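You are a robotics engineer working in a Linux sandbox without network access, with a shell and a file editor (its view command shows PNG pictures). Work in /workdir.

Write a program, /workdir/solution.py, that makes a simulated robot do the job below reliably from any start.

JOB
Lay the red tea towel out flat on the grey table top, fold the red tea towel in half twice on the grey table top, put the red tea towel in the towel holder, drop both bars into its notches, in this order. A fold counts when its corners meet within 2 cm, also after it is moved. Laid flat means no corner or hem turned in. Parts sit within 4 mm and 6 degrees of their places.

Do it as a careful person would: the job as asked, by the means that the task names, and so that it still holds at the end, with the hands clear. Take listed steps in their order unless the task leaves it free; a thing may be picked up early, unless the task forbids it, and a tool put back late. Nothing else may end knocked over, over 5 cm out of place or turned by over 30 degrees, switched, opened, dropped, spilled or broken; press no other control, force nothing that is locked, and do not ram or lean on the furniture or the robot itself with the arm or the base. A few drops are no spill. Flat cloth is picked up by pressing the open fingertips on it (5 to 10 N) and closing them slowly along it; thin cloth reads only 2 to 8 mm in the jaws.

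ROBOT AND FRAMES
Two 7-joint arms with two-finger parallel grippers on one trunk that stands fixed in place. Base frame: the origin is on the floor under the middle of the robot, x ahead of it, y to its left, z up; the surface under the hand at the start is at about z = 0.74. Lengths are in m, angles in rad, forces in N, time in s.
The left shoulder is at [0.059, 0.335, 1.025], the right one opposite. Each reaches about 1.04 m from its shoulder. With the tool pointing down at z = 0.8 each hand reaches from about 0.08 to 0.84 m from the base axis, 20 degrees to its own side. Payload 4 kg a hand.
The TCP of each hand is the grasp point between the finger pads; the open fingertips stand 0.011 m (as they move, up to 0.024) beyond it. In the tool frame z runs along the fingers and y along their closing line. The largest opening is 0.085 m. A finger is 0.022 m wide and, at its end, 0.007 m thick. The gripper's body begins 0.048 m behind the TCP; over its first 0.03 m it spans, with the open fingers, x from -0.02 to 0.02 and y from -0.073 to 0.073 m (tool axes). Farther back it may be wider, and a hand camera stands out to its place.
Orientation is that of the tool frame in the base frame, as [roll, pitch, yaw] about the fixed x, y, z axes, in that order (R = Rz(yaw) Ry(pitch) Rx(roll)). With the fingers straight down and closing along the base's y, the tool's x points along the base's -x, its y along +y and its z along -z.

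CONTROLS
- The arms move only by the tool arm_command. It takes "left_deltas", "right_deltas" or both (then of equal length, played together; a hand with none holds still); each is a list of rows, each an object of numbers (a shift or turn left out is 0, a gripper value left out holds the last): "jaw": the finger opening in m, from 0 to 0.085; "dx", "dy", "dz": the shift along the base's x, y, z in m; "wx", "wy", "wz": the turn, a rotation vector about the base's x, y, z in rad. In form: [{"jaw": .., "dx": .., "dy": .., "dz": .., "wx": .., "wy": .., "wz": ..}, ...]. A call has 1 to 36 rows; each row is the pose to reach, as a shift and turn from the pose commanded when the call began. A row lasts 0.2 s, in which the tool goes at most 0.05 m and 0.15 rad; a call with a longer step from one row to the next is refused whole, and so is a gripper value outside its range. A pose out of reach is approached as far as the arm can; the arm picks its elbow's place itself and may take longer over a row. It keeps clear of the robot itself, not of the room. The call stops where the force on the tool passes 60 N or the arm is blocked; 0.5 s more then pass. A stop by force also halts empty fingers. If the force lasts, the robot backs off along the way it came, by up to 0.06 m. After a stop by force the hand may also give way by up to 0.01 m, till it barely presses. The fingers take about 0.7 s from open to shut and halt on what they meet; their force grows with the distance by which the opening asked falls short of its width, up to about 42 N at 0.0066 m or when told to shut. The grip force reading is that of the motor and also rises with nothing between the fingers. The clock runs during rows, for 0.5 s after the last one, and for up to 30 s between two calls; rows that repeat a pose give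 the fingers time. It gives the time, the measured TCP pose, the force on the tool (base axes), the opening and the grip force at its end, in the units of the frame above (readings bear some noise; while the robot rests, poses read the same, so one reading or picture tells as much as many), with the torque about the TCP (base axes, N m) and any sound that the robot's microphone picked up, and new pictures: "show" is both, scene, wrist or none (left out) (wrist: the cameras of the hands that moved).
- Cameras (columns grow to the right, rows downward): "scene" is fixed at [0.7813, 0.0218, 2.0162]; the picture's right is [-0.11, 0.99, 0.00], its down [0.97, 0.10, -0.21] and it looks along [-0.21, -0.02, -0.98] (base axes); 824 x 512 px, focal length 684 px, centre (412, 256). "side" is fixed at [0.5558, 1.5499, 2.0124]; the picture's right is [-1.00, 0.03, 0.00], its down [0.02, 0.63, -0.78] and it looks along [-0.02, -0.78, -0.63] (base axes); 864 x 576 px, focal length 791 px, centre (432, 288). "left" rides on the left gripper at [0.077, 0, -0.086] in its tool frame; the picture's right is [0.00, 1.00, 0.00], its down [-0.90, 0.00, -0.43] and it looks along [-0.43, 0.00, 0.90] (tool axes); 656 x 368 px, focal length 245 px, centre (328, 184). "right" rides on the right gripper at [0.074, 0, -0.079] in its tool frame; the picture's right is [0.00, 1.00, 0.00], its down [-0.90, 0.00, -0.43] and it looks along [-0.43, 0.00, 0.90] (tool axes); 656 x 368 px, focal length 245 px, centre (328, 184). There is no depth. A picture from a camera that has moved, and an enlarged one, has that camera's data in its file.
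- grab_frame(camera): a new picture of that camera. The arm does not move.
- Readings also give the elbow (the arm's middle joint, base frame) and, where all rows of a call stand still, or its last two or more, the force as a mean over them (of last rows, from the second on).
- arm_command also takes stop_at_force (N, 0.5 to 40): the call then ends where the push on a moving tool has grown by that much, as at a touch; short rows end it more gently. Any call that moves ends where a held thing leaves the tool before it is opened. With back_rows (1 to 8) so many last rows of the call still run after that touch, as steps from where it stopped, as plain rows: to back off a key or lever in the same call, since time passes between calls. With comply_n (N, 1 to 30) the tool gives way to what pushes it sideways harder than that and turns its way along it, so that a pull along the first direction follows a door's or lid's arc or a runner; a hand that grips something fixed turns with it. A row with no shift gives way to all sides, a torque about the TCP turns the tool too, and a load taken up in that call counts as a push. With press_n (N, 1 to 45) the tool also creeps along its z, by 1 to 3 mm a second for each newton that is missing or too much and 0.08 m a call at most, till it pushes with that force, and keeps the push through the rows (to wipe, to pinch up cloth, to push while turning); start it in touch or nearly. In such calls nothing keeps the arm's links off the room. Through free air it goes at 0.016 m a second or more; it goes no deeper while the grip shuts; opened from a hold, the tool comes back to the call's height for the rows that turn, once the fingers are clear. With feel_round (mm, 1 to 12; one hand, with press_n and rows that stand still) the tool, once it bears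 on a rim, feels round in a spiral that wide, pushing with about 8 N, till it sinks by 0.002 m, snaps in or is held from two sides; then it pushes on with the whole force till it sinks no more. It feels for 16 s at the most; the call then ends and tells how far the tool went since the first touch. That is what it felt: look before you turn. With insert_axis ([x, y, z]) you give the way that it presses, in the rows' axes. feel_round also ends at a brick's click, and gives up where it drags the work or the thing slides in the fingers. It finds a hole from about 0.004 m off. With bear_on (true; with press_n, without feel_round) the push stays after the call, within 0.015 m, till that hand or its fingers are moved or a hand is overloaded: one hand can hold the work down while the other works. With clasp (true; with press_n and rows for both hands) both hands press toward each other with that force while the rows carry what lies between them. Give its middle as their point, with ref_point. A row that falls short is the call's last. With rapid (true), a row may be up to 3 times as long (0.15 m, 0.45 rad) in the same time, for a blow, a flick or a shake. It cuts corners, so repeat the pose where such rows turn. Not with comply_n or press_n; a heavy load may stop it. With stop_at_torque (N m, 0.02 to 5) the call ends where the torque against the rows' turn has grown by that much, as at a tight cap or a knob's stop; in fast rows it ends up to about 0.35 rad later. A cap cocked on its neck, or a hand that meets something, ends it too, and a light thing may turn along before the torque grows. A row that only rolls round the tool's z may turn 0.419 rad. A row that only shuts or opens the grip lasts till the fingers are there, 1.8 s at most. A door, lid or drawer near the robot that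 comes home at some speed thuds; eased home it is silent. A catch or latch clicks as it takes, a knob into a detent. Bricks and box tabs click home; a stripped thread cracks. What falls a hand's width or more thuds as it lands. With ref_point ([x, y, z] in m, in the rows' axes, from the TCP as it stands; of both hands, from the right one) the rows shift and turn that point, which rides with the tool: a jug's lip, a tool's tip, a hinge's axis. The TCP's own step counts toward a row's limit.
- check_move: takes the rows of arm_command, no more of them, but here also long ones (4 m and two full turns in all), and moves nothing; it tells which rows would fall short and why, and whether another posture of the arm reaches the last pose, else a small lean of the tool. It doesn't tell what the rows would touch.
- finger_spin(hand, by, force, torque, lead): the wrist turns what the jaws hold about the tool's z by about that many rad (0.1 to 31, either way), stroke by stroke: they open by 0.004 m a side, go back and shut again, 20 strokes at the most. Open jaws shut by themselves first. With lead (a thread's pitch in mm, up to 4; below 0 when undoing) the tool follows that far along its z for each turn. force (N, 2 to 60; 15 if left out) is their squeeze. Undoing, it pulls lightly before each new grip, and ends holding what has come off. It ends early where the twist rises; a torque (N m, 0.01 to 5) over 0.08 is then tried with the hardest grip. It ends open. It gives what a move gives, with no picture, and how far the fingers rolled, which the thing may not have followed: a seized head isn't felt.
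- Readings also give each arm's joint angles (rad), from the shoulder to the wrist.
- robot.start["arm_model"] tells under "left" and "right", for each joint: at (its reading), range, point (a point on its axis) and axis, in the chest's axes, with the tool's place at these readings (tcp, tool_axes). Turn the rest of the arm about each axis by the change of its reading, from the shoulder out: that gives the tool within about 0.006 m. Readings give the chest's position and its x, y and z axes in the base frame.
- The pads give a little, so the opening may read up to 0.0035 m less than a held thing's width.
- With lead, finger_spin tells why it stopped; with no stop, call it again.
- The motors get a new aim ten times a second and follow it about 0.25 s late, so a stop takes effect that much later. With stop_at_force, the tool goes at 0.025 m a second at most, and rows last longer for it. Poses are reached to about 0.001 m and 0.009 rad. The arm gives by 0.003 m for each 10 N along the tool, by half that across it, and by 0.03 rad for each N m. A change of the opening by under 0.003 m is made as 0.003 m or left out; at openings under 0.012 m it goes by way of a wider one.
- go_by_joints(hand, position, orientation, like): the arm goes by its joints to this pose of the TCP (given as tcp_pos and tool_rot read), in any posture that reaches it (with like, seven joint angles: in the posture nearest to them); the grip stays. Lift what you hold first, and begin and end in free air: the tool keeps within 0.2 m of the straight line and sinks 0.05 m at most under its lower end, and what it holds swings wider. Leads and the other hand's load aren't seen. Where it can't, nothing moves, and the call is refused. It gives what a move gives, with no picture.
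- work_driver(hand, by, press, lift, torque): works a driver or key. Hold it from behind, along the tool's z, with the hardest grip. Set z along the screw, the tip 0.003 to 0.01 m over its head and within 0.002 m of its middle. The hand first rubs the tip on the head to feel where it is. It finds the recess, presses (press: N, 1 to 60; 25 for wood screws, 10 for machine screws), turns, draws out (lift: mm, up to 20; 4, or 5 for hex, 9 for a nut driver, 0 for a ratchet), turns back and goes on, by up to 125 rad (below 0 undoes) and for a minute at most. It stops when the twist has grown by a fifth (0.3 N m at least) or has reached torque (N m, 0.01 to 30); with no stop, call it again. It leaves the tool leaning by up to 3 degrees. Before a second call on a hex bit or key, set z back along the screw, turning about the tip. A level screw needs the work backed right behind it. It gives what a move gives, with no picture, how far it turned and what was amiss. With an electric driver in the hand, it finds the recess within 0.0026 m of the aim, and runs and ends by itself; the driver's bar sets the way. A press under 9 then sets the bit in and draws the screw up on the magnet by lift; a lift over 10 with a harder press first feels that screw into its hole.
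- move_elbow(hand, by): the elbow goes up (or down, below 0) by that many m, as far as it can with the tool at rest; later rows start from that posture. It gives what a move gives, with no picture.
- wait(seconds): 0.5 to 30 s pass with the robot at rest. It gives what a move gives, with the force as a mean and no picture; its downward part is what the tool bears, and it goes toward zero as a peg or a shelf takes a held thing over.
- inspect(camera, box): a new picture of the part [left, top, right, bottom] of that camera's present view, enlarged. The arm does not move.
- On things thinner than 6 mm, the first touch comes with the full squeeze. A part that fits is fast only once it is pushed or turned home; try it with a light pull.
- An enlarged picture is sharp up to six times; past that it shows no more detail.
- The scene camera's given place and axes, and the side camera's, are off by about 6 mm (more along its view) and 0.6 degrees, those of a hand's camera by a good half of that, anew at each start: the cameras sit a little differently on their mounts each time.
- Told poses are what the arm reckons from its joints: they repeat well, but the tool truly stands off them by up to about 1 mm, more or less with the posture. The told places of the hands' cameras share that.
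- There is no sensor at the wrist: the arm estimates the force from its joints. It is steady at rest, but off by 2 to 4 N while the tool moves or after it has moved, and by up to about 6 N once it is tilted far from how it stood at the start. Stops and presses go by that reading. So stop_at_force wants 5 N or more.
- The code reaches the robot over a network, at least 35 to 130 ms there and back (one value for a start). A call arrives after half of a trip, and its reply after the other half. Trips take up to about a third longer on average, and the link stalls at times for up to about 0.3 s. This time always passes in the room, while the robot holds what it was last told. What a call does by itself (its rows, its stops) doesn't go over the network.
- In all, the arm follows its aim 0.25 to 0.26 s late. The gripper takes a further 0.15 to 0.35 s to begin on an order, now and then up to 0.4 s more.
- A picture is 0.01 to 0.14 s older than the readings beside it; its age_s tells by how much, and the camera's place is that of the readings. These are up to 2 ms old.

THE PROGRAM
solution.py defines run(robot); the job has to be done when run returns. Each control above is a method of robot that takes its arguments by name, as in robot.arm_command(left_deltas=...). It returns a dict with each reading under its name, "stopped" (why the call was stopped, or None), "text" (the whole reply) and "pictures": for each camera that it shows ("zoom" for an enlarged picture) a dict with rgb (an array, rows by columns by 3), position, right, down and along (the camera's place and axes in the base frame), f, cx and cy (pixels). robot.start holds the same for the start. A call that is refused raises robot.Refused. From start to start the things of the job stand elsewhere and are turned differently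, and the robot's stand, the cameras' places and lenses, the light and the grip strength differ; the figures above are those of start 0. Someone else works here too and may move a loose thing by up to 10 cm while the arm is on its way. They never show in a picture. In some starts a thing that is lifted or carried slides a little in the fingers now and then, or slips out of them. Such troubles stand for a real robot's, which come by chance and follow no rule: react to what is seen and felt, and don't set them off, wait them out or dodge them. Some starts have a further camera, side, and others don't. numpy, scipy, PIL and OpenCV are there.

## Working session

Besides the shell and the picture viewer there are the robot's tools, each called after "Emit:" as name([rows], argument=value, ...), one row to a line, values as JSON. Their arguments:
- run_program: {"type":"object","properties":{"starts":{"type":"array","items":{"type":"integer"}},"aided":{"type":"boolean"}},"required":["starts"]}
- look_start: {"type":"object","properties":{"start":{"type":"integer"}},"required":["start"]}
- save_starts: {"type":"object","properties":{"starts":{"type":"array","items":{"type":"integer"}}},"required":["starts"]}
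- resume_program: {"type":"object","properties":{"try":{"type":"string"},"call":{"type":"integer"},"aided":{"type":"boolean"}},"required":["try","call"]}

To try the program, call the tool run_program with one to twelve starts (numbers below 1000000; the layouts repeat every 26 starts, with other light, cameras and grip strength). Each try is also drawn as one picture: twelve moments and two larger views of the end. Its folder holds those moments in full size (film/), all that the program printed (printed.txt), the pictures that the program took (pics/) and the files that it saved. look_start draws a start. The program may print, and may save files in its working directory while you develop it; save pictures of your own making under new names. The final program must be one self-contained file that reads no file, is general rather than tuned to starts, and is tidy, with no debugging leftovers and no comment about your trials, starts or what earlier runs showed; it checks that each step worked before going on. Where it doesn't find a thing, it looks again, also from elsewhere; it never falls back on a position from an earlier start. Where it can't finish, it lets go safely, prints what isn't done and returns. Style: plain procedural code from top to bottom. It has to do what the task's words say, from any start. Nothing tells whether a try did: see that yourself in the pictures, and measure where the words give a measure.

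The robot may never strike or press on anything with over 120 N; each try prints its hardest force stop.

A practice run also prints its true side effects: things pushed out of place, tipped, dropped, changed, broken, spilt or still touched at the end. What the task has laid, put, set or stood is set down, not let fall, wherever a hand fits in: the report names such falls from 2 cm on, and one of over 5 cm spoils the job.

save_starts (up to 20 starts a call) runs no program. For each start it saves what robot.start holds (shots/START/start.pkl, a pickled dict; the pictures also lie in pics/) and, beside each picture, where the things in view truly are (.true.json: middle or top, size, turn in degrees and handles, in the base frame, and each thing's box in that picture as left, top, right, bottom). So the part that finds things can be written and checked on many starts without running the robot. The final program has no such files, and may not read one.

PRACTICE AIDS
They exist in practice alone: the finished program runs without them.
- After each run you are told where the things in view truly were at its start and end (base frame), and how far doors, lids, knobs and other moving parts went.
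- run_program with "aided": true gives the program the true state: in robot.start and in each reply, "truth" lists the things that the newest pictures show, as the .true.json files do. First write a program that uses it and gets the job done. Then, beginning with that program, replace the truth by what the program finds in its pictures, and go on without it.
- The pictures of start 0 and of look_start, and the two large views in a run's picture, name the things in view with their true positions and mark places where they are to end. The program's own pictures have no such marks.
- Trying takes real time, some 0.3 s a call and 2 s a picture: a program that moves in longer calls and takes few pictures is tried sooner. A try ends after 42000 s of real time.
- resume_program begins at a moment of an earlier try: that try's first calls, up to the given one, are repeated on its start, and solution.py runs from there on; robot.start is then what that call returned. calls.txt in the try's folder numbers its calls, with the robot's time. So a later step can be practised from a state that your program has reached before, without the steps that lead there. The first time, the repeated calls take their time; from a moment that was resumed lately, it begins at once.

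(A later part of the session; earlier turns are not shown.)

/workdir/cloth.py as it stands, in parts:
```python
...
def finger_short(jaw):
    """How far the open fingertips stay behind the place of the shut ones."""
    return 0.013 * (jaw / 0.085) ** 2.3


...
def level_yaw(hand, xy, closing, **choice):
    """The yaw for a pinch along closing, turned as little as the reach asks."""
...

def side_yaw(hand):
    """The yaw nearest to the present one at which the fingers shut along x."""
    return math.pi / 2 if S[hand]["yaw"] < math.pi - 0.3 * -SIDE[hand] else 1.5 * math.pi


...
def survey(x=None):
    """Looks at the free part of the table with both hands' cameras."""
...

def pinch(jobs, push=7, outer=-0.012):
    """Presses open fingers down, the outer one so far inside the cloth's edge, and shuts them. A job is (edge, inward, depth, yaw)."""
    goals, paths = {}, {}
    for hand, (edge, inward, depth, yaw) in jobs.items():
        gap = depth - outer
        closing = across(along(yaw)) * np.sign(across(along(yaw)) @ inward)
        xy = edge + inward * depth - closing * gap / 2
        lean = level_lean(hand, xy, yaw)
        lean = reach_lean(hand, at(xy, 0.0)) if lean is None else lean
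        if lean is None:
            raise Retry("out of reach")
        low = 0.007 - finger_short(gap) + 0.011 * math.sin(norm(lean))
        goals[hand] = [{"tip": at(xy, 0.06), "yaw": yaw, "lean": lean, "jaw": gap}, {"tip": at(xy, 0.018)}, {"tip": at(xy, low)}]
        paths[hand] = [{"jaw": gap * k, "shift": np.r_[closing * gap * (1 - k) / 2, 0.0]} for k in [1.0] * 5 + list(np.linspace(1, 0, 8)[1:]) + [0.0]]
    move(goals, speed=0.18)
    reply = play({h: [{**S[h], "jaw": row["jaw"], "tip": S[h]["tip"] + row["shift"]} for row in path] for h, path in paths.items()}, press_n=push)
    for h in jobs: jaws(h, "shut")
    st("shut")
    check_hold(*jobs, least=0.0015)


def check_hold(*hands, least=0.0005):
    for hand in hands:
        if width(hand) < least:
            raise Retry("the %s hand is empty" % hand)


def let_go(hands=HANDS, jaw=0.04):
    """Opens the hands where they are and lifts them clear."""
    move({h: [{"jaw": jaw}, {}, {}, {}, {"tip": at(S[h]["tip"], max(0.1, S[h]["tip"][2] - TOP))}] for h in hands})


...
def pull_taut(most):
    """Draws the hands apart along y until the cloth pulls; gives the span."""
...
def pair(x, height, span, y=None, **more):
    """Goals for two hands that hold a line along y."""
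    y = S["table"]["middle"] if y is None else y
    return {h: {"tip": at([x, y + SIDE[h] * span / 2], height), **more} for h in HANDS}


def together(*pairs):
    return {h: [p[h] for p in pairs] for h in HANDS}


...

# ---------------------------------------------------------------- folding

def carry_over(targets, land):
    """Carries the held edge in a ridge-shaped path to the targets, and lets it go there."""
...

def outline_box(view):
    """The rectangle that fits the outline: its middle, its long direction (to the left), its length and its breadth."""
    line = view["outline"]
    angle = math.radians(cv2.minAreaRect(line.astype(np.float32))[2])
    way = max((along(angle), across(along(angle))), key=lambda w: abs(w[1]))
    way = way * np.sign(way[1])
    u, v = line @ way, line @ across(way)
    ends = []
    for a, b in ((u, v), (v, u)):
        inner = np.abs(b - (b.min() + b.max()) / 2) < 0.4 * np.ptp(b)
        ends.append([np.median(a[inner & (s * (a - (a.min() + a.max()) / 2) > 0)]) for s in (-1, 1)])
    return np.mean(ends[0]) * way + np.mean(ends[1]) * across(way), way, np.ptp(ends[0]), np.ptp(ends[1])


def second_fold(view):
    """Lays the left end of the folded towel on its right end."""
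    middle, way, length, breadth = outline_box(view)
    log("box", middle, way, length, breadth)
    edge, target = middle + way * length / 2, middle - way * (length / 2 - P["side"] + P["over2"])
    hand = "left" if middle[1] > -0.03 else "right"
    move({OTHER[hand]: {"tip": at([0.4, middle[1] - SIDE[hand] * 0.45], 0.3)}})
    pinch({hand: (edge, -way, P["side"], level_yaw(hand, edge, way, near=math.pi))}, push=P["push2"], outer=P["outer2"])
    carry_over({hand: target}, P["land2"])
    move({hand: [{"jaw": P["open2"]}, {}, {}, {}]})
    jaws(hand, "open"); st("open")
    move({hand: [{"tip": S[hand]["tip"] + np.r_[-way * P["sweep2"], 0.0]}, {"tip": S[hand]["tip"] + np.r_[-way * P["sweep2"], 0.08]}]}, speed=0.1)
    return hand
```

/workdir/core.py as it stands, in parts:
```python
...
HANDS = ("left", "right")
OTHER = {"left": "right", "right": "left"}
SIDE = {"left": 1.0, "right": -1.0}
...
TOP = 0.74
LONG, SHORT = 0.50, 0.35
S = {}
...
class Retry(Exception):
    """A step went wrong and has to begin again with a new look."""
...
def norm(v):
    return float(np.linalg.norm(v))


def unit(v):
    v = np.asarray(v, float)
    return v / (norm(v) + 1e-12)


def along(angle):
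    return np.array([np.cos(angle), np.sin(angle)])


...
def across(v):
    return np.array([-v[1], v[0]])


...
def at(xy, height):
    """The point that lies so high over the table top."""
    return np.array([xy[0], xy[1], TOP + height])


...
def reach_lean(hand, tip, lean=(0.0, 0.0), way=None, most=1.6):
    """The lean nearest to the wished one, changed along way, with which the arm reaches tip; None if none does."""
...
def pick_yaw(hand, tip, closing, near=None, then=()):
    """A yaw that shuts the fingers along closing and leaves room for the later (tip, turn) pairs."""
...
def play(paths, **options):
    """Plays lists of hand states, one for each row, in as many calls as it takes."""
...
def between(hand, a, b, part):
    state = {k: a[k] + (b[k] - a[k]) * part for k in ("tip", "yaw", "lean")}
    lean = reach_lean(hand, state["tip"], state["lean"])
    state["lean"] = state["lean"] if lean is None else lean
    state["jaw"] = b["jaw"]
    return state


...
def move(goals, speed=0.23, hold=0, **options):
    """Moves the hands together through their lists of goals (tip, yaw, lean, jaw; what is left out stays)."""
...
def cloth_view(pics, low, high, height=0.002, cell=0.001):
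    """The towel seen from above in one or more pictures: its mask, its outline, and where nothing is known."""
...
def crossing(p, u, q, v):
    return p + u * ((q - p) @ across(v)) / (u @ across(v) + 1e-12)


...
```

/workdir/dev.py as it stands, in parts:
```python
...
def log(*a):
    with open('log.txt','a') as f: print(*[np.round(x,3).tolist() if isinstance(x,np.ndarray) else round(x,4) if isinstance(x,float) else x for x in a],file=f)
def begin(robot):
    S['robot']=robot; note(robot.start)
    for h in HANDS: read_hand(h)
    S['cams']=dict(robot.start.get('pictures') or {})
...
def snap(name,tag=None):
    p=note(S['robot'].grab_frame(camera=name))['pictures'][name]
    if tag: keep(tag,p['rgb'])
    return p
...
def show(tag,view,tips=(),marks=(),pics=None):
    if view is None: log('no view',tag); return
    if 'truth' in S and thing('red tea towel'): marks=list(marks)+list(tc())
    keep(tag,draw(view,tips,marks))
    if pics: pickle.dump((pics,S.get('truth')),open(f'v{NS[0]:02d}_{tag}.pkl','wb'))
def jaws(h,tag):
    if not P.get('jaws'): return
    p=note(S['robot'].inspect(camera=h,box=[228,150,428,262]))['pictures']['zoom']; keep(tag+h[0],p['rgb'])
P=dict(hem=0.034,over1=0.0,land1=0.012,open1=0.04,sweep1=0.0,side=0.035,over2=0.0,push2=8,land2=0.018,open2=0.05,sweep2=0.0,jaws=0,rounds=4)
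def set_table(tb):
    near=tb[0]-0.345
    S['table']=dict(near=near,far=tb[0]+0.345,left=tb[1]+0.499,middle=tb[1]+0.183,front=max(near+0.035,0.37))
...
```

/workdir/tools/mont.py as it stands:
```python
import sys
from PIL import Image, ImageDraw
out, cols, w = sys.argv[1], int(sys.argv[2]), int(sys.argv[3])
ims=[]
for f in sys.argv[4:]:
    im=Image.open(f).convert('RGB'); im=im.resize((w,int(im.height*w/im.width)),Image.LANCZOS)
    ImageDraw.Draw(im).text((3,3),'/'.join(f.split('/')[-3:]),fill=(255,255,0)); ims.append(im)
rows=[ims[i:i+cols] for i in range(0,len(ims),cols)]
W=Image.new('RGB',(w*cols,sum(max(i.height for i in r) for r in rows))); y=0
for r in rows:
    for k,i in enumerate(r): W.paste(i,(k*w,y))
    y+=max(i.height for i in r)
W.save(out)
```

View /tmp/m.jpg

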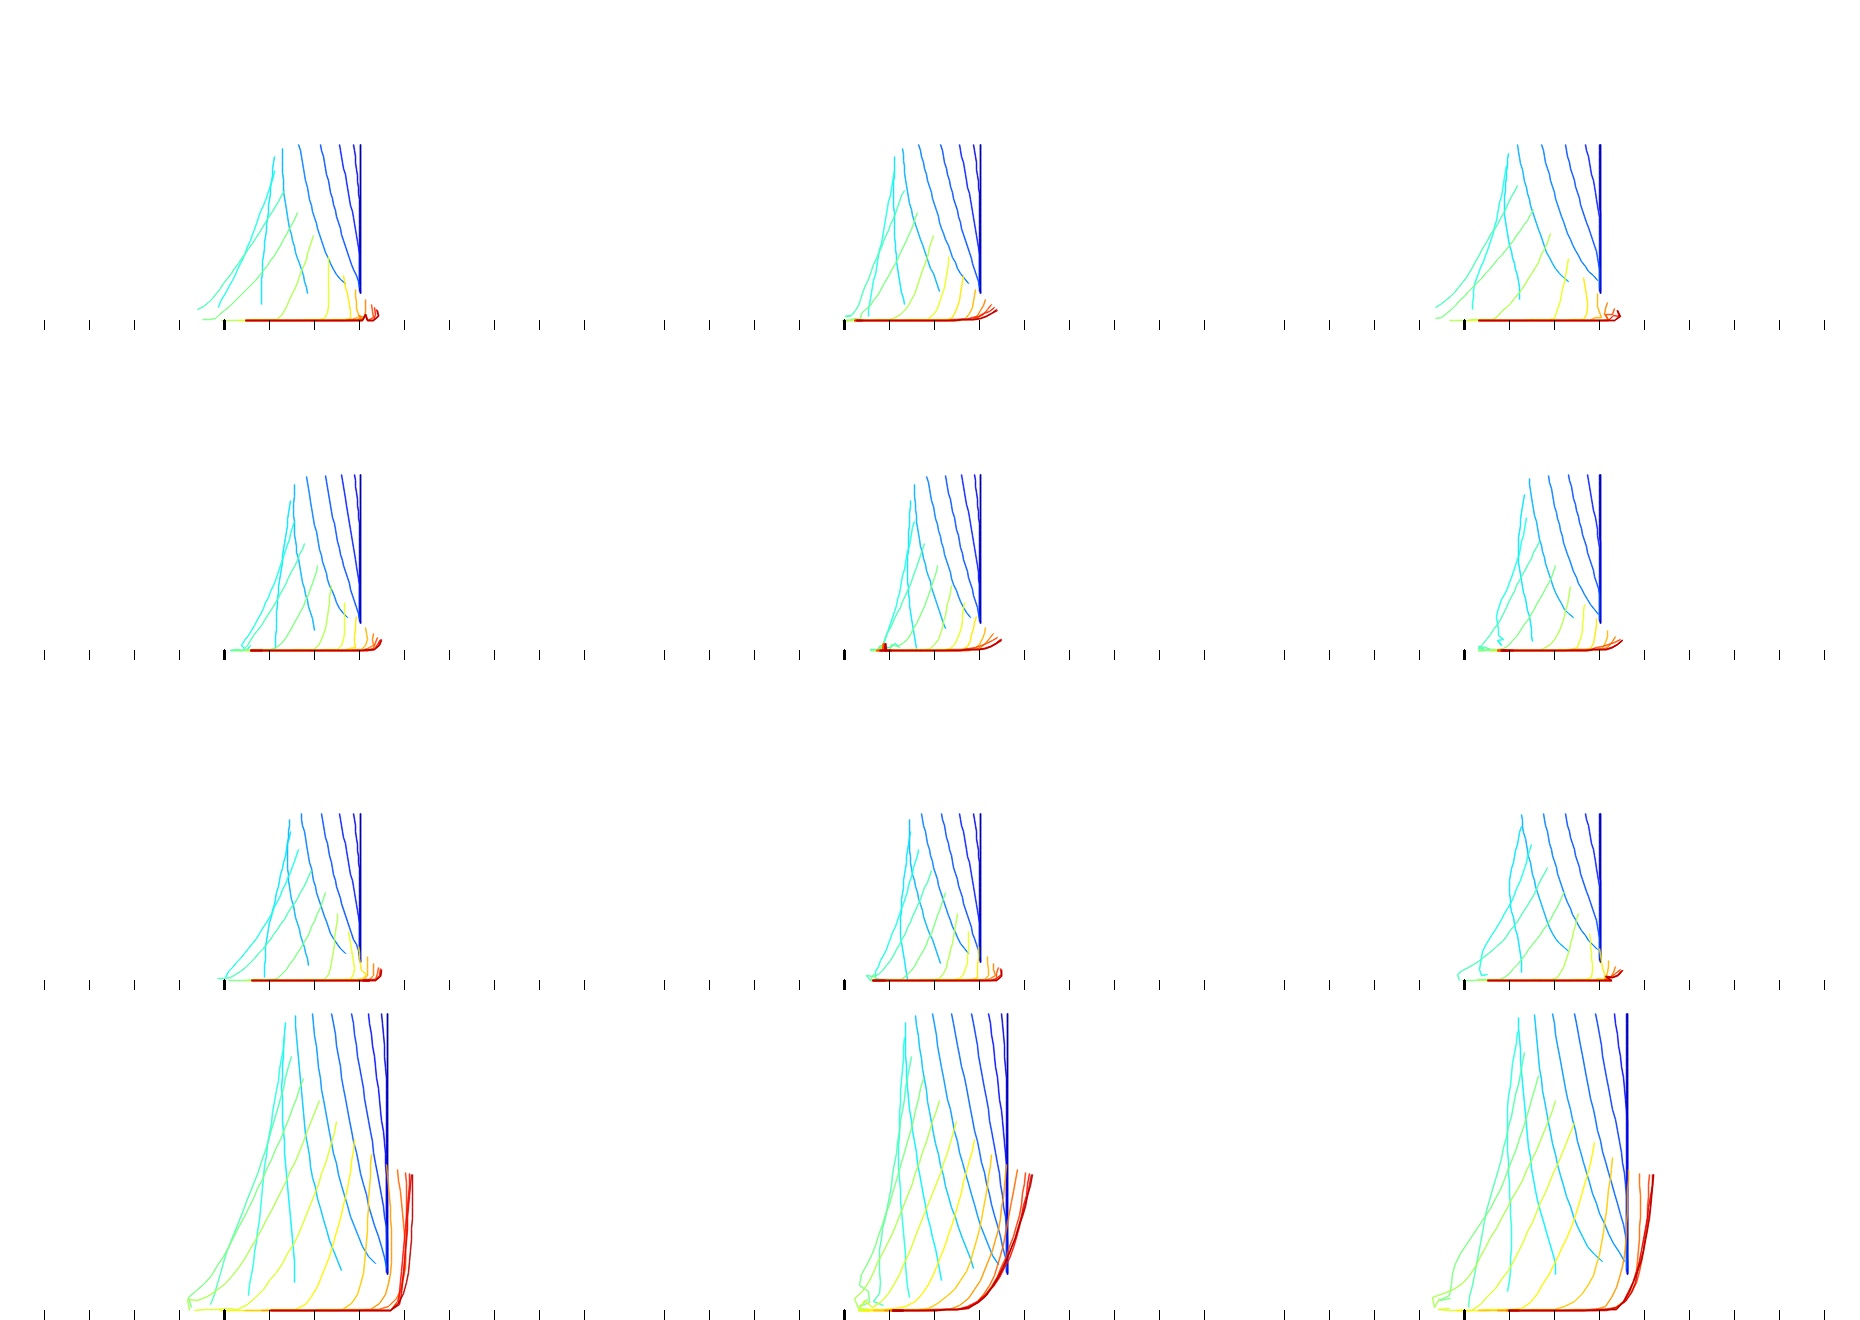

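```bash
cat > /tmp/w/opt.py <<'E'
import numpy as np, sys
def simb(rows,L,damp,lag,mu=0.4,N=14,dt=0.004):
    B,R,_=rows.shape; T=0.2*(R-1)+0.6; l=(L/N)[None,:]
    p=np.zeros((N+1,2,B)); p[:,0]=rows[:,0,0]; p[:,1]=rows[:,0,1]-l*np.arange(N+1)[:,None]; v=np.zeros_like(p); h=p[0].copy()
    ang=np.full(B,np.nan); vx=ang.copy(); worst=np.zeros(B); xmin=np.full(B,9.)
    w=np.ones(N+1); w[0]=0; dg=(w[:-1]+w[1:])[:,None]; ix=np.arange(B)
    for k in range(int(T/dt)):
        s=np.clip((k*dt-(0.25-lag))/0.2,0,R-1-1e-6); i=s.astype(int); f=(s-i)[:,None]
        aim=(rows[ix,i]*(1-f)+rows[ix,i+1]*f).T; h+=(aim-h)*dt/lag
        v[:,1]-=9.81*dt; v*=1-damp*dt; q=p+v*dt; q[0]=h
        for it in range(2):
            d=q[1:]-q[:-1]; n=np.sqrt((d*d).sum(1)); u=d/n[:,None]; off=-(u[1:]*u[:-1]).sum(1); r=n-l; b=np.repeat(dg,B,1)+1e-6
            for j in range(1,N):
                m=off[j-1]/b[j-1]; b[j]-=m*off[j-1]; r[j]-=m*r[j-1]
            r[-1]/=b[-1]
            for j in range(N-2,-1,-1): r[j]=(r[j]-off[j]*r[j+1])/b[j]
            q[:-1]+=w[:-1,None,None]*u*r[:,None]; q[1:]-=u*r[:,None]
            pen=np.maximum(-q[:,1],0); q[:,1]+=pen; q[:,0]-=np.clip(q[:,0]-p[:,0],-mu*pen,mu*pen)
        v=(q-p)/dt; p=q; xmin=np.minimum(xmin,p[-1,0])
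        new=np.isnan(ang)&(p[:,1].min(0)<0.012); e=p[-1]-p[-4]
        ang[new]=np.degrees(np.arctan2(-e[0],-e[1]))[new]; vx[new]=v[-1,0][new]
        worst=np.maximum(worst,((p[1:,0]-p[:-1,0]).clip(0)*(p[1:,1]<0.03)).sum(0))
    return np.nan_to_num(ang),vx,worst,p[-1,0],xmin
def run(rows,L0,end,lo,hi,its=22,B=110):
    M=[(0.3,0.15,0),(2.0,0.17,0.015),(1.0,0.07,0.0),(0.6,0.1,-0.03),(1.5,0.1,0.015)]
    mean=np.array(rows,float); sd=np.full(mean.shape,0.035); rng=np.random.default_rng(0)
    for it in range(its):
        C=mean+sd*rng.standard_normal((B,)+mean.shape); C[0]=mean; C[:,-1]=end; C[:,:,0]=C[:,:,0].clip(lo,hi); C[:,:,1]=C[:,:,1].clip(end[1],L0+0.13); C[:,0,1]=C[:,0,1].clip(L0+0.04)
        st=np.linalg.norm(np.diff(C,axis=1),axis=2)
        a,vx,wo,xe,xm=[x.reshape(len(M),B) for x in simb(np.tile(C,(len(M),1,1)),np.repeat([L0+m[2] for m in M],B),np.repeat([m[0] for m in M],B),np.repeat([m[1] for m in M],B))]
        cost=-a.clip(max=65).min(0)-0.5*a.clip(max=65).mean(0)+1500*wo.mean(0)+2000*(st-0.135).clip(0).sum(1)+300*(st[:,-1]-0.05).clip(0)+200*(-xm-0.1).clip(0).mean(0)
        if end[1]<0.1: cost+=400*np.abs(xe-(end[0]-np.array([L0+m[2] for m in M])[:,None])).mean(0)
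        else: cost+=200*np.abs(xe-0.02).mean(0)
        o=np.argsort(cost)[:14]; mean=C[o].mean(0); sd=0.6*sd+0.4*(C[o].std(0)+0.002)
    b=o[0]; print(np.round(C[b],3).tolist(),'\n',cost[b].round(1),a[:,b].round(0),vx[:,b].round(2),wo[:,b].round(3),xe[:,b].round(3),xm[:,b].round(3))
if sys.argv[1]=='hem': run([(0.36,.39),(0.24,.39),(0.11,.39),(0.09,.35),(0.17,.24),(0.23,.13),(0.29,.06),(0.32,.03),(0.33,.02)],0.32,(0.33,0.02),0.0,0.4)
else: run([(0.40,.66),(0.29,.66),(0.18,.66),(0.10,.66),(0.14,.58),(0.22,.48),(0.30,.38),(0.36,.3),(0.40,.26),(0.42,.25)],0.58,(0.42,0.25),0.0,0.45)
E
cd /tmp/w; (time python3 opt.py hem) & python3 opt.py strip; wait
```

```text
[[0.309, 0.384], [0.185, 0.381], [0.057, 0.377], [0.157, 0.349], [0.143, 0.224], [0.182, 0.135], [0.277, 0.108], [0.306, 0.04], [0.33, 0.02]] 
 -87.7 [ 67.  60. 109.  75.  87.] [0.79 0.14 0.55 1.04 0.44] [0.    0.003 0.    0.005 0.   ] [ 0.014 -0.002  0.015  0.045 -0.   ] [-0.077 -0.019 -0.086 -0.079 -0.068]
[[0.36, 0.62], [0.314, 0.656], [0.198, 0.665], [0.072, 0.646], [0.205, 0.637], [0.243, 0.539], [0.264, 0.407], [0.317, 0.294], [0.414, 0.266], [0.42, 0.25]] 
 -74.7 [64. 52. 89. 68. 74.] [0.93 0.18 0.68 1.05 0.52] [0.    0.004 0.    0.006 0.   ] [ 0.032  0.009  0.01   0.06  -0.007] [-0.109 -0.011 -0.112 -0.114 -0.072]
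real	0m9.532s
user	0m8.485s
sys	0m0.264s
```

```bash
cd /workdir; python3 - <<'E'
s=open('cloth.py').read()
s=s.replace('''def side_yaw(hand):
    """The yaw nearest to the present one at which the fingers shut along x."""
    return math.pi / 2 if S[hand]["yaw"] < math.pi - 0.3 * -SIDE[hand] else 1.5 * math.pi
''','''def side_yaw(hand):
    """The yaw at which the hand's camera stands toward the other hand."""
    return math.pi - SIDE[hand] * math.pi / 2
''')
s+='''

# ---------------------------------------------------------------- new

HEM_SWING = ((0.31, 0.385), (0.185, 0.385), (0.06, 0.38), (0.15, 0.35), (0.15, 0.225), (0.19, 0.135), (0.27, 0.09), (0.31, 0.04), (0.33, 0.02))


def swing(goals):
    """Goes to the first of the goals, lets the cloth come to rest, and runs through the others at one row each."""
    move({h: g[0] for h, g in goals.items()}, speed=0.15, hold=4)
    paths = {h: [between(h, S[h], {**S[h], "lean": np.zeros(2), **goal}, 1.0) for goal in g[1:]] for h, g in goals.items()}
    play(paths, rapid=True)


def take_hem(ends):
    """Pinches a hem across its edge at both ends, (corner, direction of the hem) for each hand."""
    jobs = {}
    for hand, (point, way, inward) in ends.items():
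        edge = point + 0.014 * way
        jobs[hand] = (edge, inward, P["hem"], level_yaw(hand, edge, inward, near=side_yaw(hand)))
    pinch(jobs)
'''
open('cloth.py','w').write(s)
E
cat > solution.py <<'E'
for f in ('core','cloth','dev'): exec(open(f'/workdir/{f}.py').read())
def run(robot):
    begin(robot); set_table([0.778,0.026]); 
    for h in HANDS: S[h]['jaw']=0.06
    move({'left':{'tip':at([0.5,0.43],0.2),'yaw':math.pi/2},'right':{'tip':at([0.5,0.0],0.2)}},show='wrist'); st('start')
    c=tc()[:,:2]; way=unit(c[2]-c[1]); n=-across(way)
    take_hem({'left':(c[2],-way,n),'right':(c[1],way,n)})
    front=S['table']['front']
    move(together({h: {"tip": at(S[h]["tip"], 0.06)} for h in HANDS},pair(front+0.25,0.39,0.42,lean=(0.,0.))))
    span=pull_taut(LONG)-0.004; log(span); snap('scene','hang'); st('taut')
    swing(together(*[pair(front+x,z,span) for x,z in HEM_SWING])); snap('scene','laid'); st('laid')
    move(pair(front+0.335,0.007,span),speed=0.1)
    let_go()
    survey()
E
```

```text
(no output)
```

Emit:
resume_program(try="012_start18", call=37, aided=true)

```text
start 18: the program ran to its end; ended at 147 s after 12 calls; force stops 0; side effects: none; picture: runs/013_start18/film.png
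truly, at the start (base frame, m): red tea towel middle [0.668, 0.224, 0.764], its own corners [[0.637, 0.311, 0.741], [0.563, 0.198, 0.741], [0.614, 0.089, 0.749], [0.753, 0.318, 0.746]], 20% lying open; grey table top top [0.778, 0.026, 0.74], turned -90.0 degrees; towel holder top [0.718, -0.274, 0.748], turned -90.0 degrees; dark wooden bar middle [0.472, -0.304, 0.751], turned 178.0 degrees; dark wooden bar middle [0.541, -0.281, 0.751], turned -172.0 degrees
truly, at the end (base frame, m): red tea towel middle [0.7, 0.202, 0.744], its own corners [[0.612, -0.045, 0.742], [0.82, -0.033, 0.752], [0.819, 0.449, 0.755], [0.623, 0.439, 0.754]], 62% lying open; grey table top top [0.778, 0.026, 0.74], turned -90.0 degrees; towel holder top [0.718, -0.274, 0.748], turned -90.0 degrees; dark wooden bar middle [0.472, -0.304, 0.751], turned 178.0 degrees; dark wooden bar middle [0.541, -0.281, 0.751], turned -172.0 degrees
```

```bash
cd /workdir; d=$(ls -d runs/013*); cut -c1-200 $d/log.txt; tail -12 $d/calls.txt; python3 tools/mont.py /tmp/m.jpg 3 650 $d/v*.jpg
```

```text
[start] t=122.0 real=645 l:[0.5, 0.431, 0.94] y90 w=0.0595 F=[1.2, -0.8, 0.8] r:[0.5, -0.0, 0.94] y270 w=0.0605 F=[-0.5, 2.2, -0.2]
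       [[0.789, -0.041, 0.741], [0.446, -0.021, 0.742], [0.456, 0.451, 0.741], [0.736, 0.416, 0.748]] 0.88 0.767 
[shut] t=128.6 real=673 l:[0.49, 0.437, 0.742] y89 w=0.0027 F=[-2.1, 0.3, 8.9] r:[0.481, -0.007, 0.742] y269 w=0.0027 F=[-3.2, 1.7, 8.7]
       [[0.792, -0.04, 0.741], [0.48, -0.021, 0.755], [0.49, 0.451, 0.741], [0.736, 0.416, 0.748]] 0.85 0.767 
   off left 0.0226 stopped in row 5 (left hand): the force on the tool changed by as much as was asked; the commanded pose now lies on the row's line, as far along as the tool got []
   off right 0.0231 stopped in row 5 (left hand): the force on the tool changed by as much as was asked; the commanded pose now lies on the row's line, as far along as the tool got []
0.4503
[taut] t=133.4 real=710 l:[0.717, 0.435, 1.126] y89 w=0.0027 F=[0.8, -3.1, -1.5] r:[0.717, -0.019, 1.125] y269 w=0.0027 F=[-1.2, 3.0, -0.6]
       [[0.7, -0.041, 0.8], [0.711, -0.036, 1.133], [0.717, 0.451, 1.126], [0.688, 0.43, 0.812]] 0.07 1.139 
[laid] t=139.9 real=753 l:[0.796, 0.434, 0.759] y89 w=0.0027 F=[-1.0, -0.9, -1.1] r:[0.798, -0.016, 0.759] y269 w=0.0027 F=[-0.9, 1.0, -1.3]
       [[0.612, -0.045, 0.742], [0.794, -0.032, 0.769], [0.796, 0.449, 0.759], [0.623, 0.439, 0.754]] 0.55 0.772 
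[survey] t=147.1 real=778 l:[0.599, 0.361, 1.109] y90 w=0.0595 F=[1.6, 0.9, 1.8] r:[0.6, 0.057, 1.111] y270 w=0.0598 F=[-2.0, 1.0, 0.9]
       [[0.612, -0.045, 0.742], [0.82, -0.033, 0.752], [0.819, 0.449, 0.755], [0.623, 0.439, 0.754]] 0.62 0.758 
38 122.0 s arm_command
39 125.0 s arm_command
40 128.6 s arm_command
41 131.7 s arm_command
42 133.4 s arm_command
43 133.5 s grab_frame
44 135.5 s arm_command
45 139.9 s arm_command
46 140.0 s grab_frame
47 141.6 s arm_command
48 144.2 s arm_command
49 147.1 s arm_command
```

View /tmp/m.jpg

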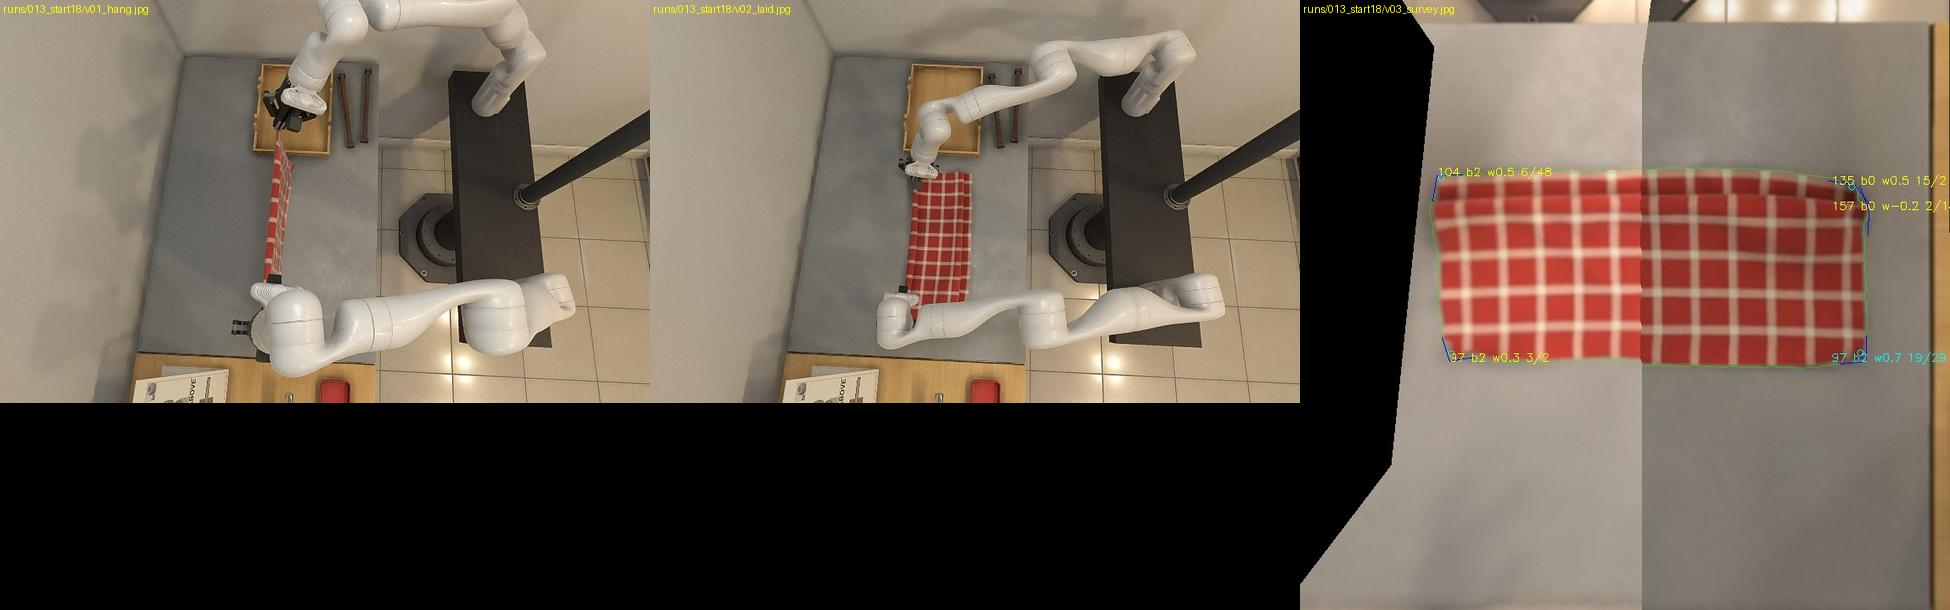

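```bash
cd /workdir
python3 - <<'E'
s=open('cloth.py').read()
a=s.index('HEM_SWING ='); b=s.index('def take_hem')
s=s[:a]+s[b:]
open('cloth.py','w').write(s)
E
cat > solution.py <<'E'
for f in ('core','cloth','dev'): exec(open(f'/workdir/{f}.py').read())
def run(robot):
    begin(robot); set_table([0.778,0.026]); 
    for h in HANDS: S[h]['jaw']=0.0
    front=S['table']['front']; near=S['table']['near']; span=0.45
    move(together(pair(near-0.04,0.38,span),pair(near-0.04,0.2,span)),speed=0.18); snap('scene','over'); st('over')
    move(together(pair(near+0.04,0.07,span),pair(near+0.15,0.03,span),pair(front+0.33,0.015,span),pair(front+0.335,0.007,span)),speed=0.15); snap('scene','laid'); st('laid')
    let_go()
    survey()
E
```

```text
(no output)
```

Emit:
resume_program(try="013_start18", call=43, aided=true)

```text
start 18: the program ran to its end; ended at 147 s after 6 calls; force stops 0; side effects: none; picture: runs/014_start18/film.png
truly, at the start (base frame, m): red tea towel middle [0.668, 0.224, 0.764], its own corners [[0.637, 0.311, 0.741], [0.563, 0.198, 0.741], [0.614, 0.089, 0.749], [0.753, 0.318, 0.746]], 20% lying open; grey table top top [0.778, 0.026, 0.74], turned -90.0 degrees; towel holder top [0.718, -0.274, 0.748], turned -90.0 degrees; dark wooden bar middle [0.472, -0.304, 0.751], turned 178.0 degrees; dark wooden bar middle [0.541, -0.281, 0.751], turned -172.0 degrees
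truly, at the end (base frame, m): red tea towel middle [0.652, 0.205, 0.741], its own corners [[0.478, -0.042, 0.742], [0.818, -0.031, 0.752], [0.815, 0.449, 0.755], [0.485, 0.444, 0.757]], 97% lying open; grey table top top [0.778, 0.026, 0.74], turned -90.0 degrees; towel holder top [0.718, -0.274, 0.748], turned -90.0 degrees; dark wooden bar middle [0.472, -0.304, 0.751], turned 178.0 degrees; dark wooden bar middle [0.541, -0.281, 0.751], turned -172.0 degrees
```

```bash
cd /workdir; d=$(ls -d runs/* | tail -1); echo $d; cut -c1-200 $d/log.txt; tail -7 $d/calls.txt; python3 tools/mont.py /tmp/m.jpg 3 650 $d/v*.jpg
```

```text
runs/014_start18
[over] t=137.5 real=97 l:[0.393, 0.434, 0.94] y89 w=0.0027 F=[0.7, -1.1, -1.7] r:[0.394, -0.017, 0.94] y269 w=0.0027 F=[-1.4, 1.2, 0.6]
       [[0.384, -0.044, 0.614], [0.388, -0.034, 0.948], [0.392, 0.449, 0.939], [0.367, 0.434, 0.625]] 0.08 0.953 
[laid] t=142.1 real=125 l:[0.803, 0.434, 0.747] y89 w=0.0027 F=[0.8, 1.4, 0.9] r:[0.803, -0.015, 0.749] y269 w=0.0027 F=[-2.2, 2.6, 2.0]
       [[0.478, -0.042, 0.742], [0.797, -0.032, 0.757], [0.803, 0.45, 0.746], [0.485, 0.444, 0.757]] 0.92 0.763 
[survey] t=147.0 real=140 l:[0.598, 0.36, 1.11] y90 w=0.0595 F=[2.1, -0.2, 1.3] r:[0.598, 0.057, 1.111] y270 w=0.0598 F=[-1.6, 1.6, -0.9]
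       [[0.478, -0.042, 0.742], [0.818, -0.031, 0.752], [0.815, 0.449, 0.755], [0.485, 0.444, 0.757]] 0.97 0.757 
43 133.5 s grab_frame
44 137.5 s arm_command
45 137.6 s grab_frame
46 142.1 s arm_command
47 142.2 s grab_frame
48 144.8 s arm_command
49 147.0 s arm_command
```

View /tmp/m.jpg

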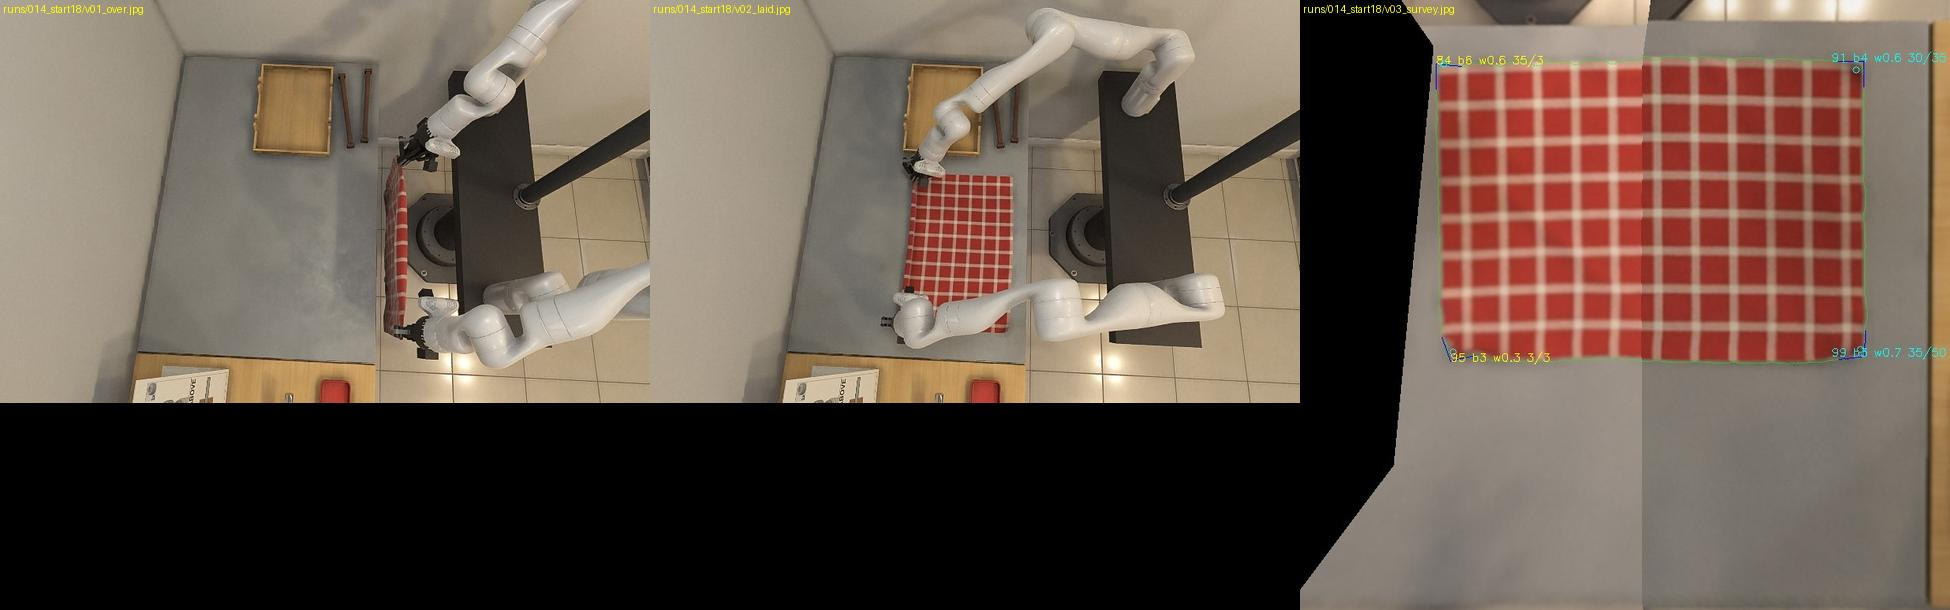

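```bash
cd /workdir
python3 - <<'E'
s=open('cloth.py').read()
a=s.index('# ---------------------------------------------------------------- folding')
b=s.index('def outline_box'); c=s.index('def second_fold')
box=s[b:c]
s=s[:a].rstrip()+'\n'
old=s[s.index('def pinch('):s.index('def check_hold')]
new='''def pinch(jobs, push=7, outer=-0.012, leans=None):
    """Presses open fingers down, the outer one so far inside the cloth's edge, and shuts them. A job is (edge, inward, depth, yaw)."""
    goals, paths = {}, {}
    for hand, (edge, inward, depth, yaw) in jobs.items():
        gap = depth - outer
        closing = across(along(yaw)) * np.sign(across(along(yaw)) @ inward)
        xy = edge + inward * depth - closing * gap / 2
        lean = reach_lean(hand, at(xy, 0.0), leans[hand] if leans else (0.0, 0.0), way=along(yaw), most=0.5)
        lean = reach_lean(hand, at(xy, 0.0)) if lean is None else lean
        if lean is None:
            raise Retry("out of reach")
        low = 0.007 - finger_short(gap) + 0.011 * math.sin(norm(lean))
        goals[hand] = [{"tip": at(xy, 0.06), "yaw": yaw, "lean": lean, "jaw": gap}, {"tip": at(xy, 0.018)}, {"tip": at(xy, low)}]
        paths[hand] = [{"jaw": gap * k, "shift": np.r_[closing * gap * (1 - k) / 2, 0.0]} for k in [1.0] * 5 + list(np.linspace(1, 0, 8)[1:]) + [0.0]]
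    move(goals, speed=0.18)
    reply = play({h: [{**S[h], "jaw": row["jaw"], "tip": S[h]["tip"] + row["shift"]} for row in path] for h, path in paths.items()}, press_n=push)
    for h in jobs: jaws(h, "shut")
    st("shut")
    check_hold(*jobs, least=0.001)


'''
s=s.replace(old,new)
open('cloth.py','w').write(s)
open('fold.py','w').write('''# ---------------------------------------------------------------- folding

'''+box+'''def corner_near(view, guess, ways, reach=0.1):
    """Where the two edges meet that run along ways from about guess; None if one of them is not seen."""
    line = view["outline"]
    tangent = np.roll(line, -6, 0) - np.roll(line, 6, 0)
    tangent /= np.linalg.norm(tangent, axis=1, keepdims=True) + 1e-9
    for band in (0.045, 0.015):
        edges = []
        for way in ways:
            run, off = (line - guess) @ way, (line - guess) @ across(way)
            on = view["free"] & (run > 0.012) & (run < reach) & (np.abs(off) < band) & (np.abs(tangent @ way) > 0.85)
            if on.sum() < 15:
                return None
            edges += [guess + across(way) * np.median(off[on]), way]
        guess = crossing(*edges)
    return guess


def look_at_corners(goals, guesses, ways, reach=0.1):
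    """Moves the hands to goals and finds a corner of the towel with each one's camera."""
    reply = move(goals, speed=0.18, show="wrist")
    found = {}
    for hand, guess in guesses.items():
        view = cloth_view([reply["pictures"][hand]], guess - 0.15, guess + 0.15)
        found[hand] = None if view is None else corner_near(view, guess, ways[hand], reach)
        show("corner" + hand[0], view, marks=[] if found[hand] is None else [found[hand]], pics=[reply["pictures"][hand]])
        log("corner", hand, guess, found[hand])
    return found


def fold(corners, ahead, length, grip):
    """Pinches the edge between two corners, {hand: point}, lifts it, and lays it on the edge that lies length ahead."""
    inward = {h: unit(corners[OTHER[h]] - corners[h]) for h in HANDS}
    inward = {h: across(ahead) * np.sign(across(ahead) @ inward[h]) for h in HANDS}
    yaws = {h: pick_yaw(h, at(corners[h], 0.0), ahead, near=grip["yaw"][h]) for h in HANDS}
    leans = {h: inward[h] * grip["lean"][h] for h in HANDS}
    goals = {h: {"tip": at(corners[h] + grip["inset"][h] * inward[h] - 0.03 * ahead, 0.12), "yaw": yaws[h], "lean": leans[h], "jaw": 0.06} for h in HANDS}
    corners = look_at_corners(goals, corners, {h: (ahead, inward[h]) for h in HANDS})
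    if any(c is None for c in corners.values()):
        raise Retry("a corner is not where it was")
    pinch({h: (corners[h] + grip["inset"][h] * inward[h], ahead, grip["depth"], yaws[h]) for h in HANDS}, outer=grip["outer"], leans=leans)
    start = {h: S[h]["tip"][:2] for h in HANDS}
    upper = (length - grip["depth"] - grip["short"] - grip["loop"]) / 2
    path = ((0.0, upper + 0.012), (0.37 * upper, 0.92 * upper), (0.62 * upper, 0.62 * upper))
    goals = {h: [{"tip": at(start[h] + ahead * s, z)} for s, z in path] for h in HANDS}
    guesses = {h: start[h] + ahead * (upper + 0.007 + grip["short"]) - grip["inset"][h] * inward[h] for h in HANDS}
    ends = look_at_corners(goals, guesses, {h: (-ahead, inward[h]) for h in HANDS}, 0.07)
    st("half")
    check_hold(*HANDS)
    ends = {h: guesses[h] if ends[h] is None else ends[h] for h in HANDS}
    aims = {h: ends[h] + grip["inset"][h] * inward[h] - ahead * grip["short"] for h in HANDS}
    move({h: [{"tip": at(aims[h] - ahead * 0.015, 0.035)}, {"tip": at(aims[h], grip["land"])}] for h in HANDS}, speed=0.12)
    for h in HANDS: jaws(h, "over")
    st("over")
    check_hold(*HANDS)


def release(ahead, jaw=0.04, sweep=0.0):
    move({h: [{"jaw": jaw}, {}, {}, {}] for h in HANDS})
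    for h in HANDS: jaws(h, "open")
    st("open")
    move({h: [{"tip": S[h]["tip"] + np.r_[ahead * sweep, 0.0]}, {"tip": S[h]["tip"] + np.r_[ahead * sweep, 0.08]}] for h in HANDS}, speed=0.12)


def first_fold(box):
    middle, way, length, breadth = box
    ahead = -across(way)
    corners = {h: middle + SIDE[h] * way * length / 2 - ahead * breadth / 2 for h in HANDS}
    grip = {"yaw": {h: side_yaw(h) for h in HANDS}, "lean": dict.fromkeys(HANDS, 0.0), "inset": dict.fromkeys(HANDS, P["inset1"]),
            "depth": 0.034, "outer": -0.012, "short": P["short1"], "loop": 0.01, "land": P["land1"]}
    fold(corners, ahead, SHORT, grip)
    release(ahead, P["open1"], P["sweep1"])


def second_fold(box):
    middle, way, length, breadth = box
    ahead, out = way * np.sign(middle[1]), -across(way)
    far = "left" if middle[1] < 0 else "right"
    far = P.get("far", far)
    near = OTHER[far]
    end = middle - ahead * length / 2
    corners = {far: end + out * breadth / 2, near: end - out * breadth / 2}
    grip = {"yaw": {far: math.pi, near: (1 - SIDE[near] * -1) * math.pi}, "lean": {far: P["leanf"], near: P["leann"]}, "inset": {far: P["inset2"], near: 0.018},
            "depth": P["depth2"], "outer": P["outer2"], "short": P["short2"], "loop": 0.02, "land": P["land2"]}
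    fold(corners, ahead, LONG, grip)
    release(ahead, P["open2"], P["sweep2"])
''')
s=open('dev.py').read()
s=s.replace("P=dict(hem=0.034,","P=dict(inset1=0.014,short1=0.024,leanf=0.15,leann=0.3,inset2=0.025,depth2=0.042,outer2=0.008,short2=0.034,hem=0.034,")
open('dev.py','w').write(s)
s=open('core.py').read()
s=s.replace("0.50, 0.35","0.50, 0.34")
open('core.py','w').write(s)
E
cat > solution.py <<'E'
for f in ('core','cloth','fold','dev'): exec(open(f'/workdir/{f}.py').read())
def run(robot):
    begin(robot); set_table([0.778,0.026]); P['jaws']=1
    view=survey(); box=outline_box(view); log(*box)
    first_fold(box)
    view=survey(); box=outline_box(view); log(*box)
E
```

```text
(no output)
```

Emit:
resume_program(try="014_start18", call=49, aided=true)

```text
start 18: the program ran to its end; ended at 168 s after 15 calls; force stops 0; side effects: none; picture: runs/015_start18/film.png
truly, at the start (base frame, m): red tea towel middle [0.668, 0.224, 0.764], its own corners [[0.637, 0.311, 0.741], [0.563, 0.198, 0.741], [0.614, 0.089, 0.749], [0.753, 0.318, 0.746]], 20% lying open; grey table top top [0.778, 0.026, 0.74], turned -90.0 degrees; towel holder top [0.718, -0.274, 0.748], turned -90.0 degrees; dark wooden bar middle [0.472, -0.304, 0.751], turned 178.0 degrees; dark wooden bar middle [0.541, -0.281, 0.751], turned -172.0 degrees
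truly, at the end (base frame, m): red tea towel middle [0.642, 0.204, 0.742], its own corners [[0.64, -0.039, 0.746], [0.756, -0.035, 0.752], [0.763, 0.441, 0.755], [0.647, 0.442, 0.774]], 62% lying open; grey table top top [0.778, 0.026, 0.74], turned -90.0 degrees; towel holder top [0.718, -0.274, 0.748], turned -90.0 degrees; dark wooden bar middle [0.472, -0.304, 0.751], turned 178.0 degrees; dark wooden bar middle [0.541, -0.281, 0.751], turned -172.0 degrees
```

```bash
cd /workdir; d=$(ls -d runs/* | tail -1); echo $d; cut -c1-200 $d/log.txt; tail -3 $d/calls.txt; python3 tools/mont.py /tmp/m.jpg 4 480 $d/v*.jpg
```

```text
runs/015_start18
[survey] t=147.9 real=68 l:[0.598, 0.362, 1.111] y90 w=0.0598 F=[2.0, 1.5, 0.2] r:[0.597, 0.058, 1.11] y270 w=0.0598 F=[-1.2, 1.5, -0.6]
       [[0.478, -0.042, 0.742], [0.818, -0.031, 0.752], [0.815, 0.449, 0.755], [0.485, 0.444, 0.757]] 0.97 0.757 
[0.653, 0.204] [-0.0, 1.0] 0.5021 0.359
corner left [0.474, 0.455] [0.48, 0.451]
corner right [0.474, -0.047] [0.476, -0.045]
[shut] t=155.9 real=93 l:[0.513, 0.438, 0.741] y90 w=0.002 F=[-1.0, 2.1, 9.2] r:[0.51, -0.029, 0.742] y270 w=0.0024 F=[-3.0, 1.1, 6.9]
       [[0.509, -0.038, 0.741], [0.817, -0.031, 0.752], [0.815, 0.451, 0.755], [0.513, 0.443, 0.757]] 0.94 0.757 
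corner left [0.68, 0.452] None
corner right [0.677, -0.043] None
[half] t=159.2 real=112 l:[0.596, 0.437, 0.82] y90 w=0.0017 F=[1.1, 0.2, -0.9] r:[0.594, -0.03, 0.82] y270 w=0.0024 F=[-1.6, 0.8, 0.2]
       [[0.593, -0.039, 0.819], [0.756, -0.035, 0.751], [0.763, 0.441, 0.755], [0.596, 0.442, 0.835]] 0.62 0.835 
[over] t=161.0 real=125 l:[0.657, 0.437, 0.753] y90 w=0.0017 F=[0.1, -0.5, -0.8] r:[0.653, -0.03, 0.752] y270 w=0.0024 F=[-0.7, 0.3, 2.0]
       [[0.652, -0.039, 0.751], [0.756, -0.035, 0.752], [0.763, 0.441, 0.755], [0.657, 0.443, 0.769]] 0.62 0.769 
[open] t=163.3 real=135 l:[0.657, 0.437, 0.753] y90 w=0.0394 F=[0.3, -0.5, -0.6] r:[0.653, -0.03, 0.752] y270 w=0.0405 F=[-0.4, 0.2, 1.8]
       [[0.64, -0.039, 0.746], [0.756, -0.035, 0.752], [0.763, 0.441, 0.755], [0.648, 0.442, 0.774]] 0.62 0.774 
[survey] t=168.0 real=143 l:[0.598, 0.362, 1.111] y90 w=0.0595 F=[1.6, 0.2, 0.9] r:[0.597, 0.056, 1.11] y270 w=0.0605 F=[0.1, 1.2, -0.2]
       [[0.64, -0.039, 0.746], [0.756, -0.035, 0.752], [0.763, 0.441, 0.755], [0.647, 0.442, 0.774]] 0.62 0.774 
[0.658, 0.202] [0.034, 0.999] 0.5046 0.2273
62 163.5 s inspect
63 165.9 s arm_command
64 168.0 s arm_command
```

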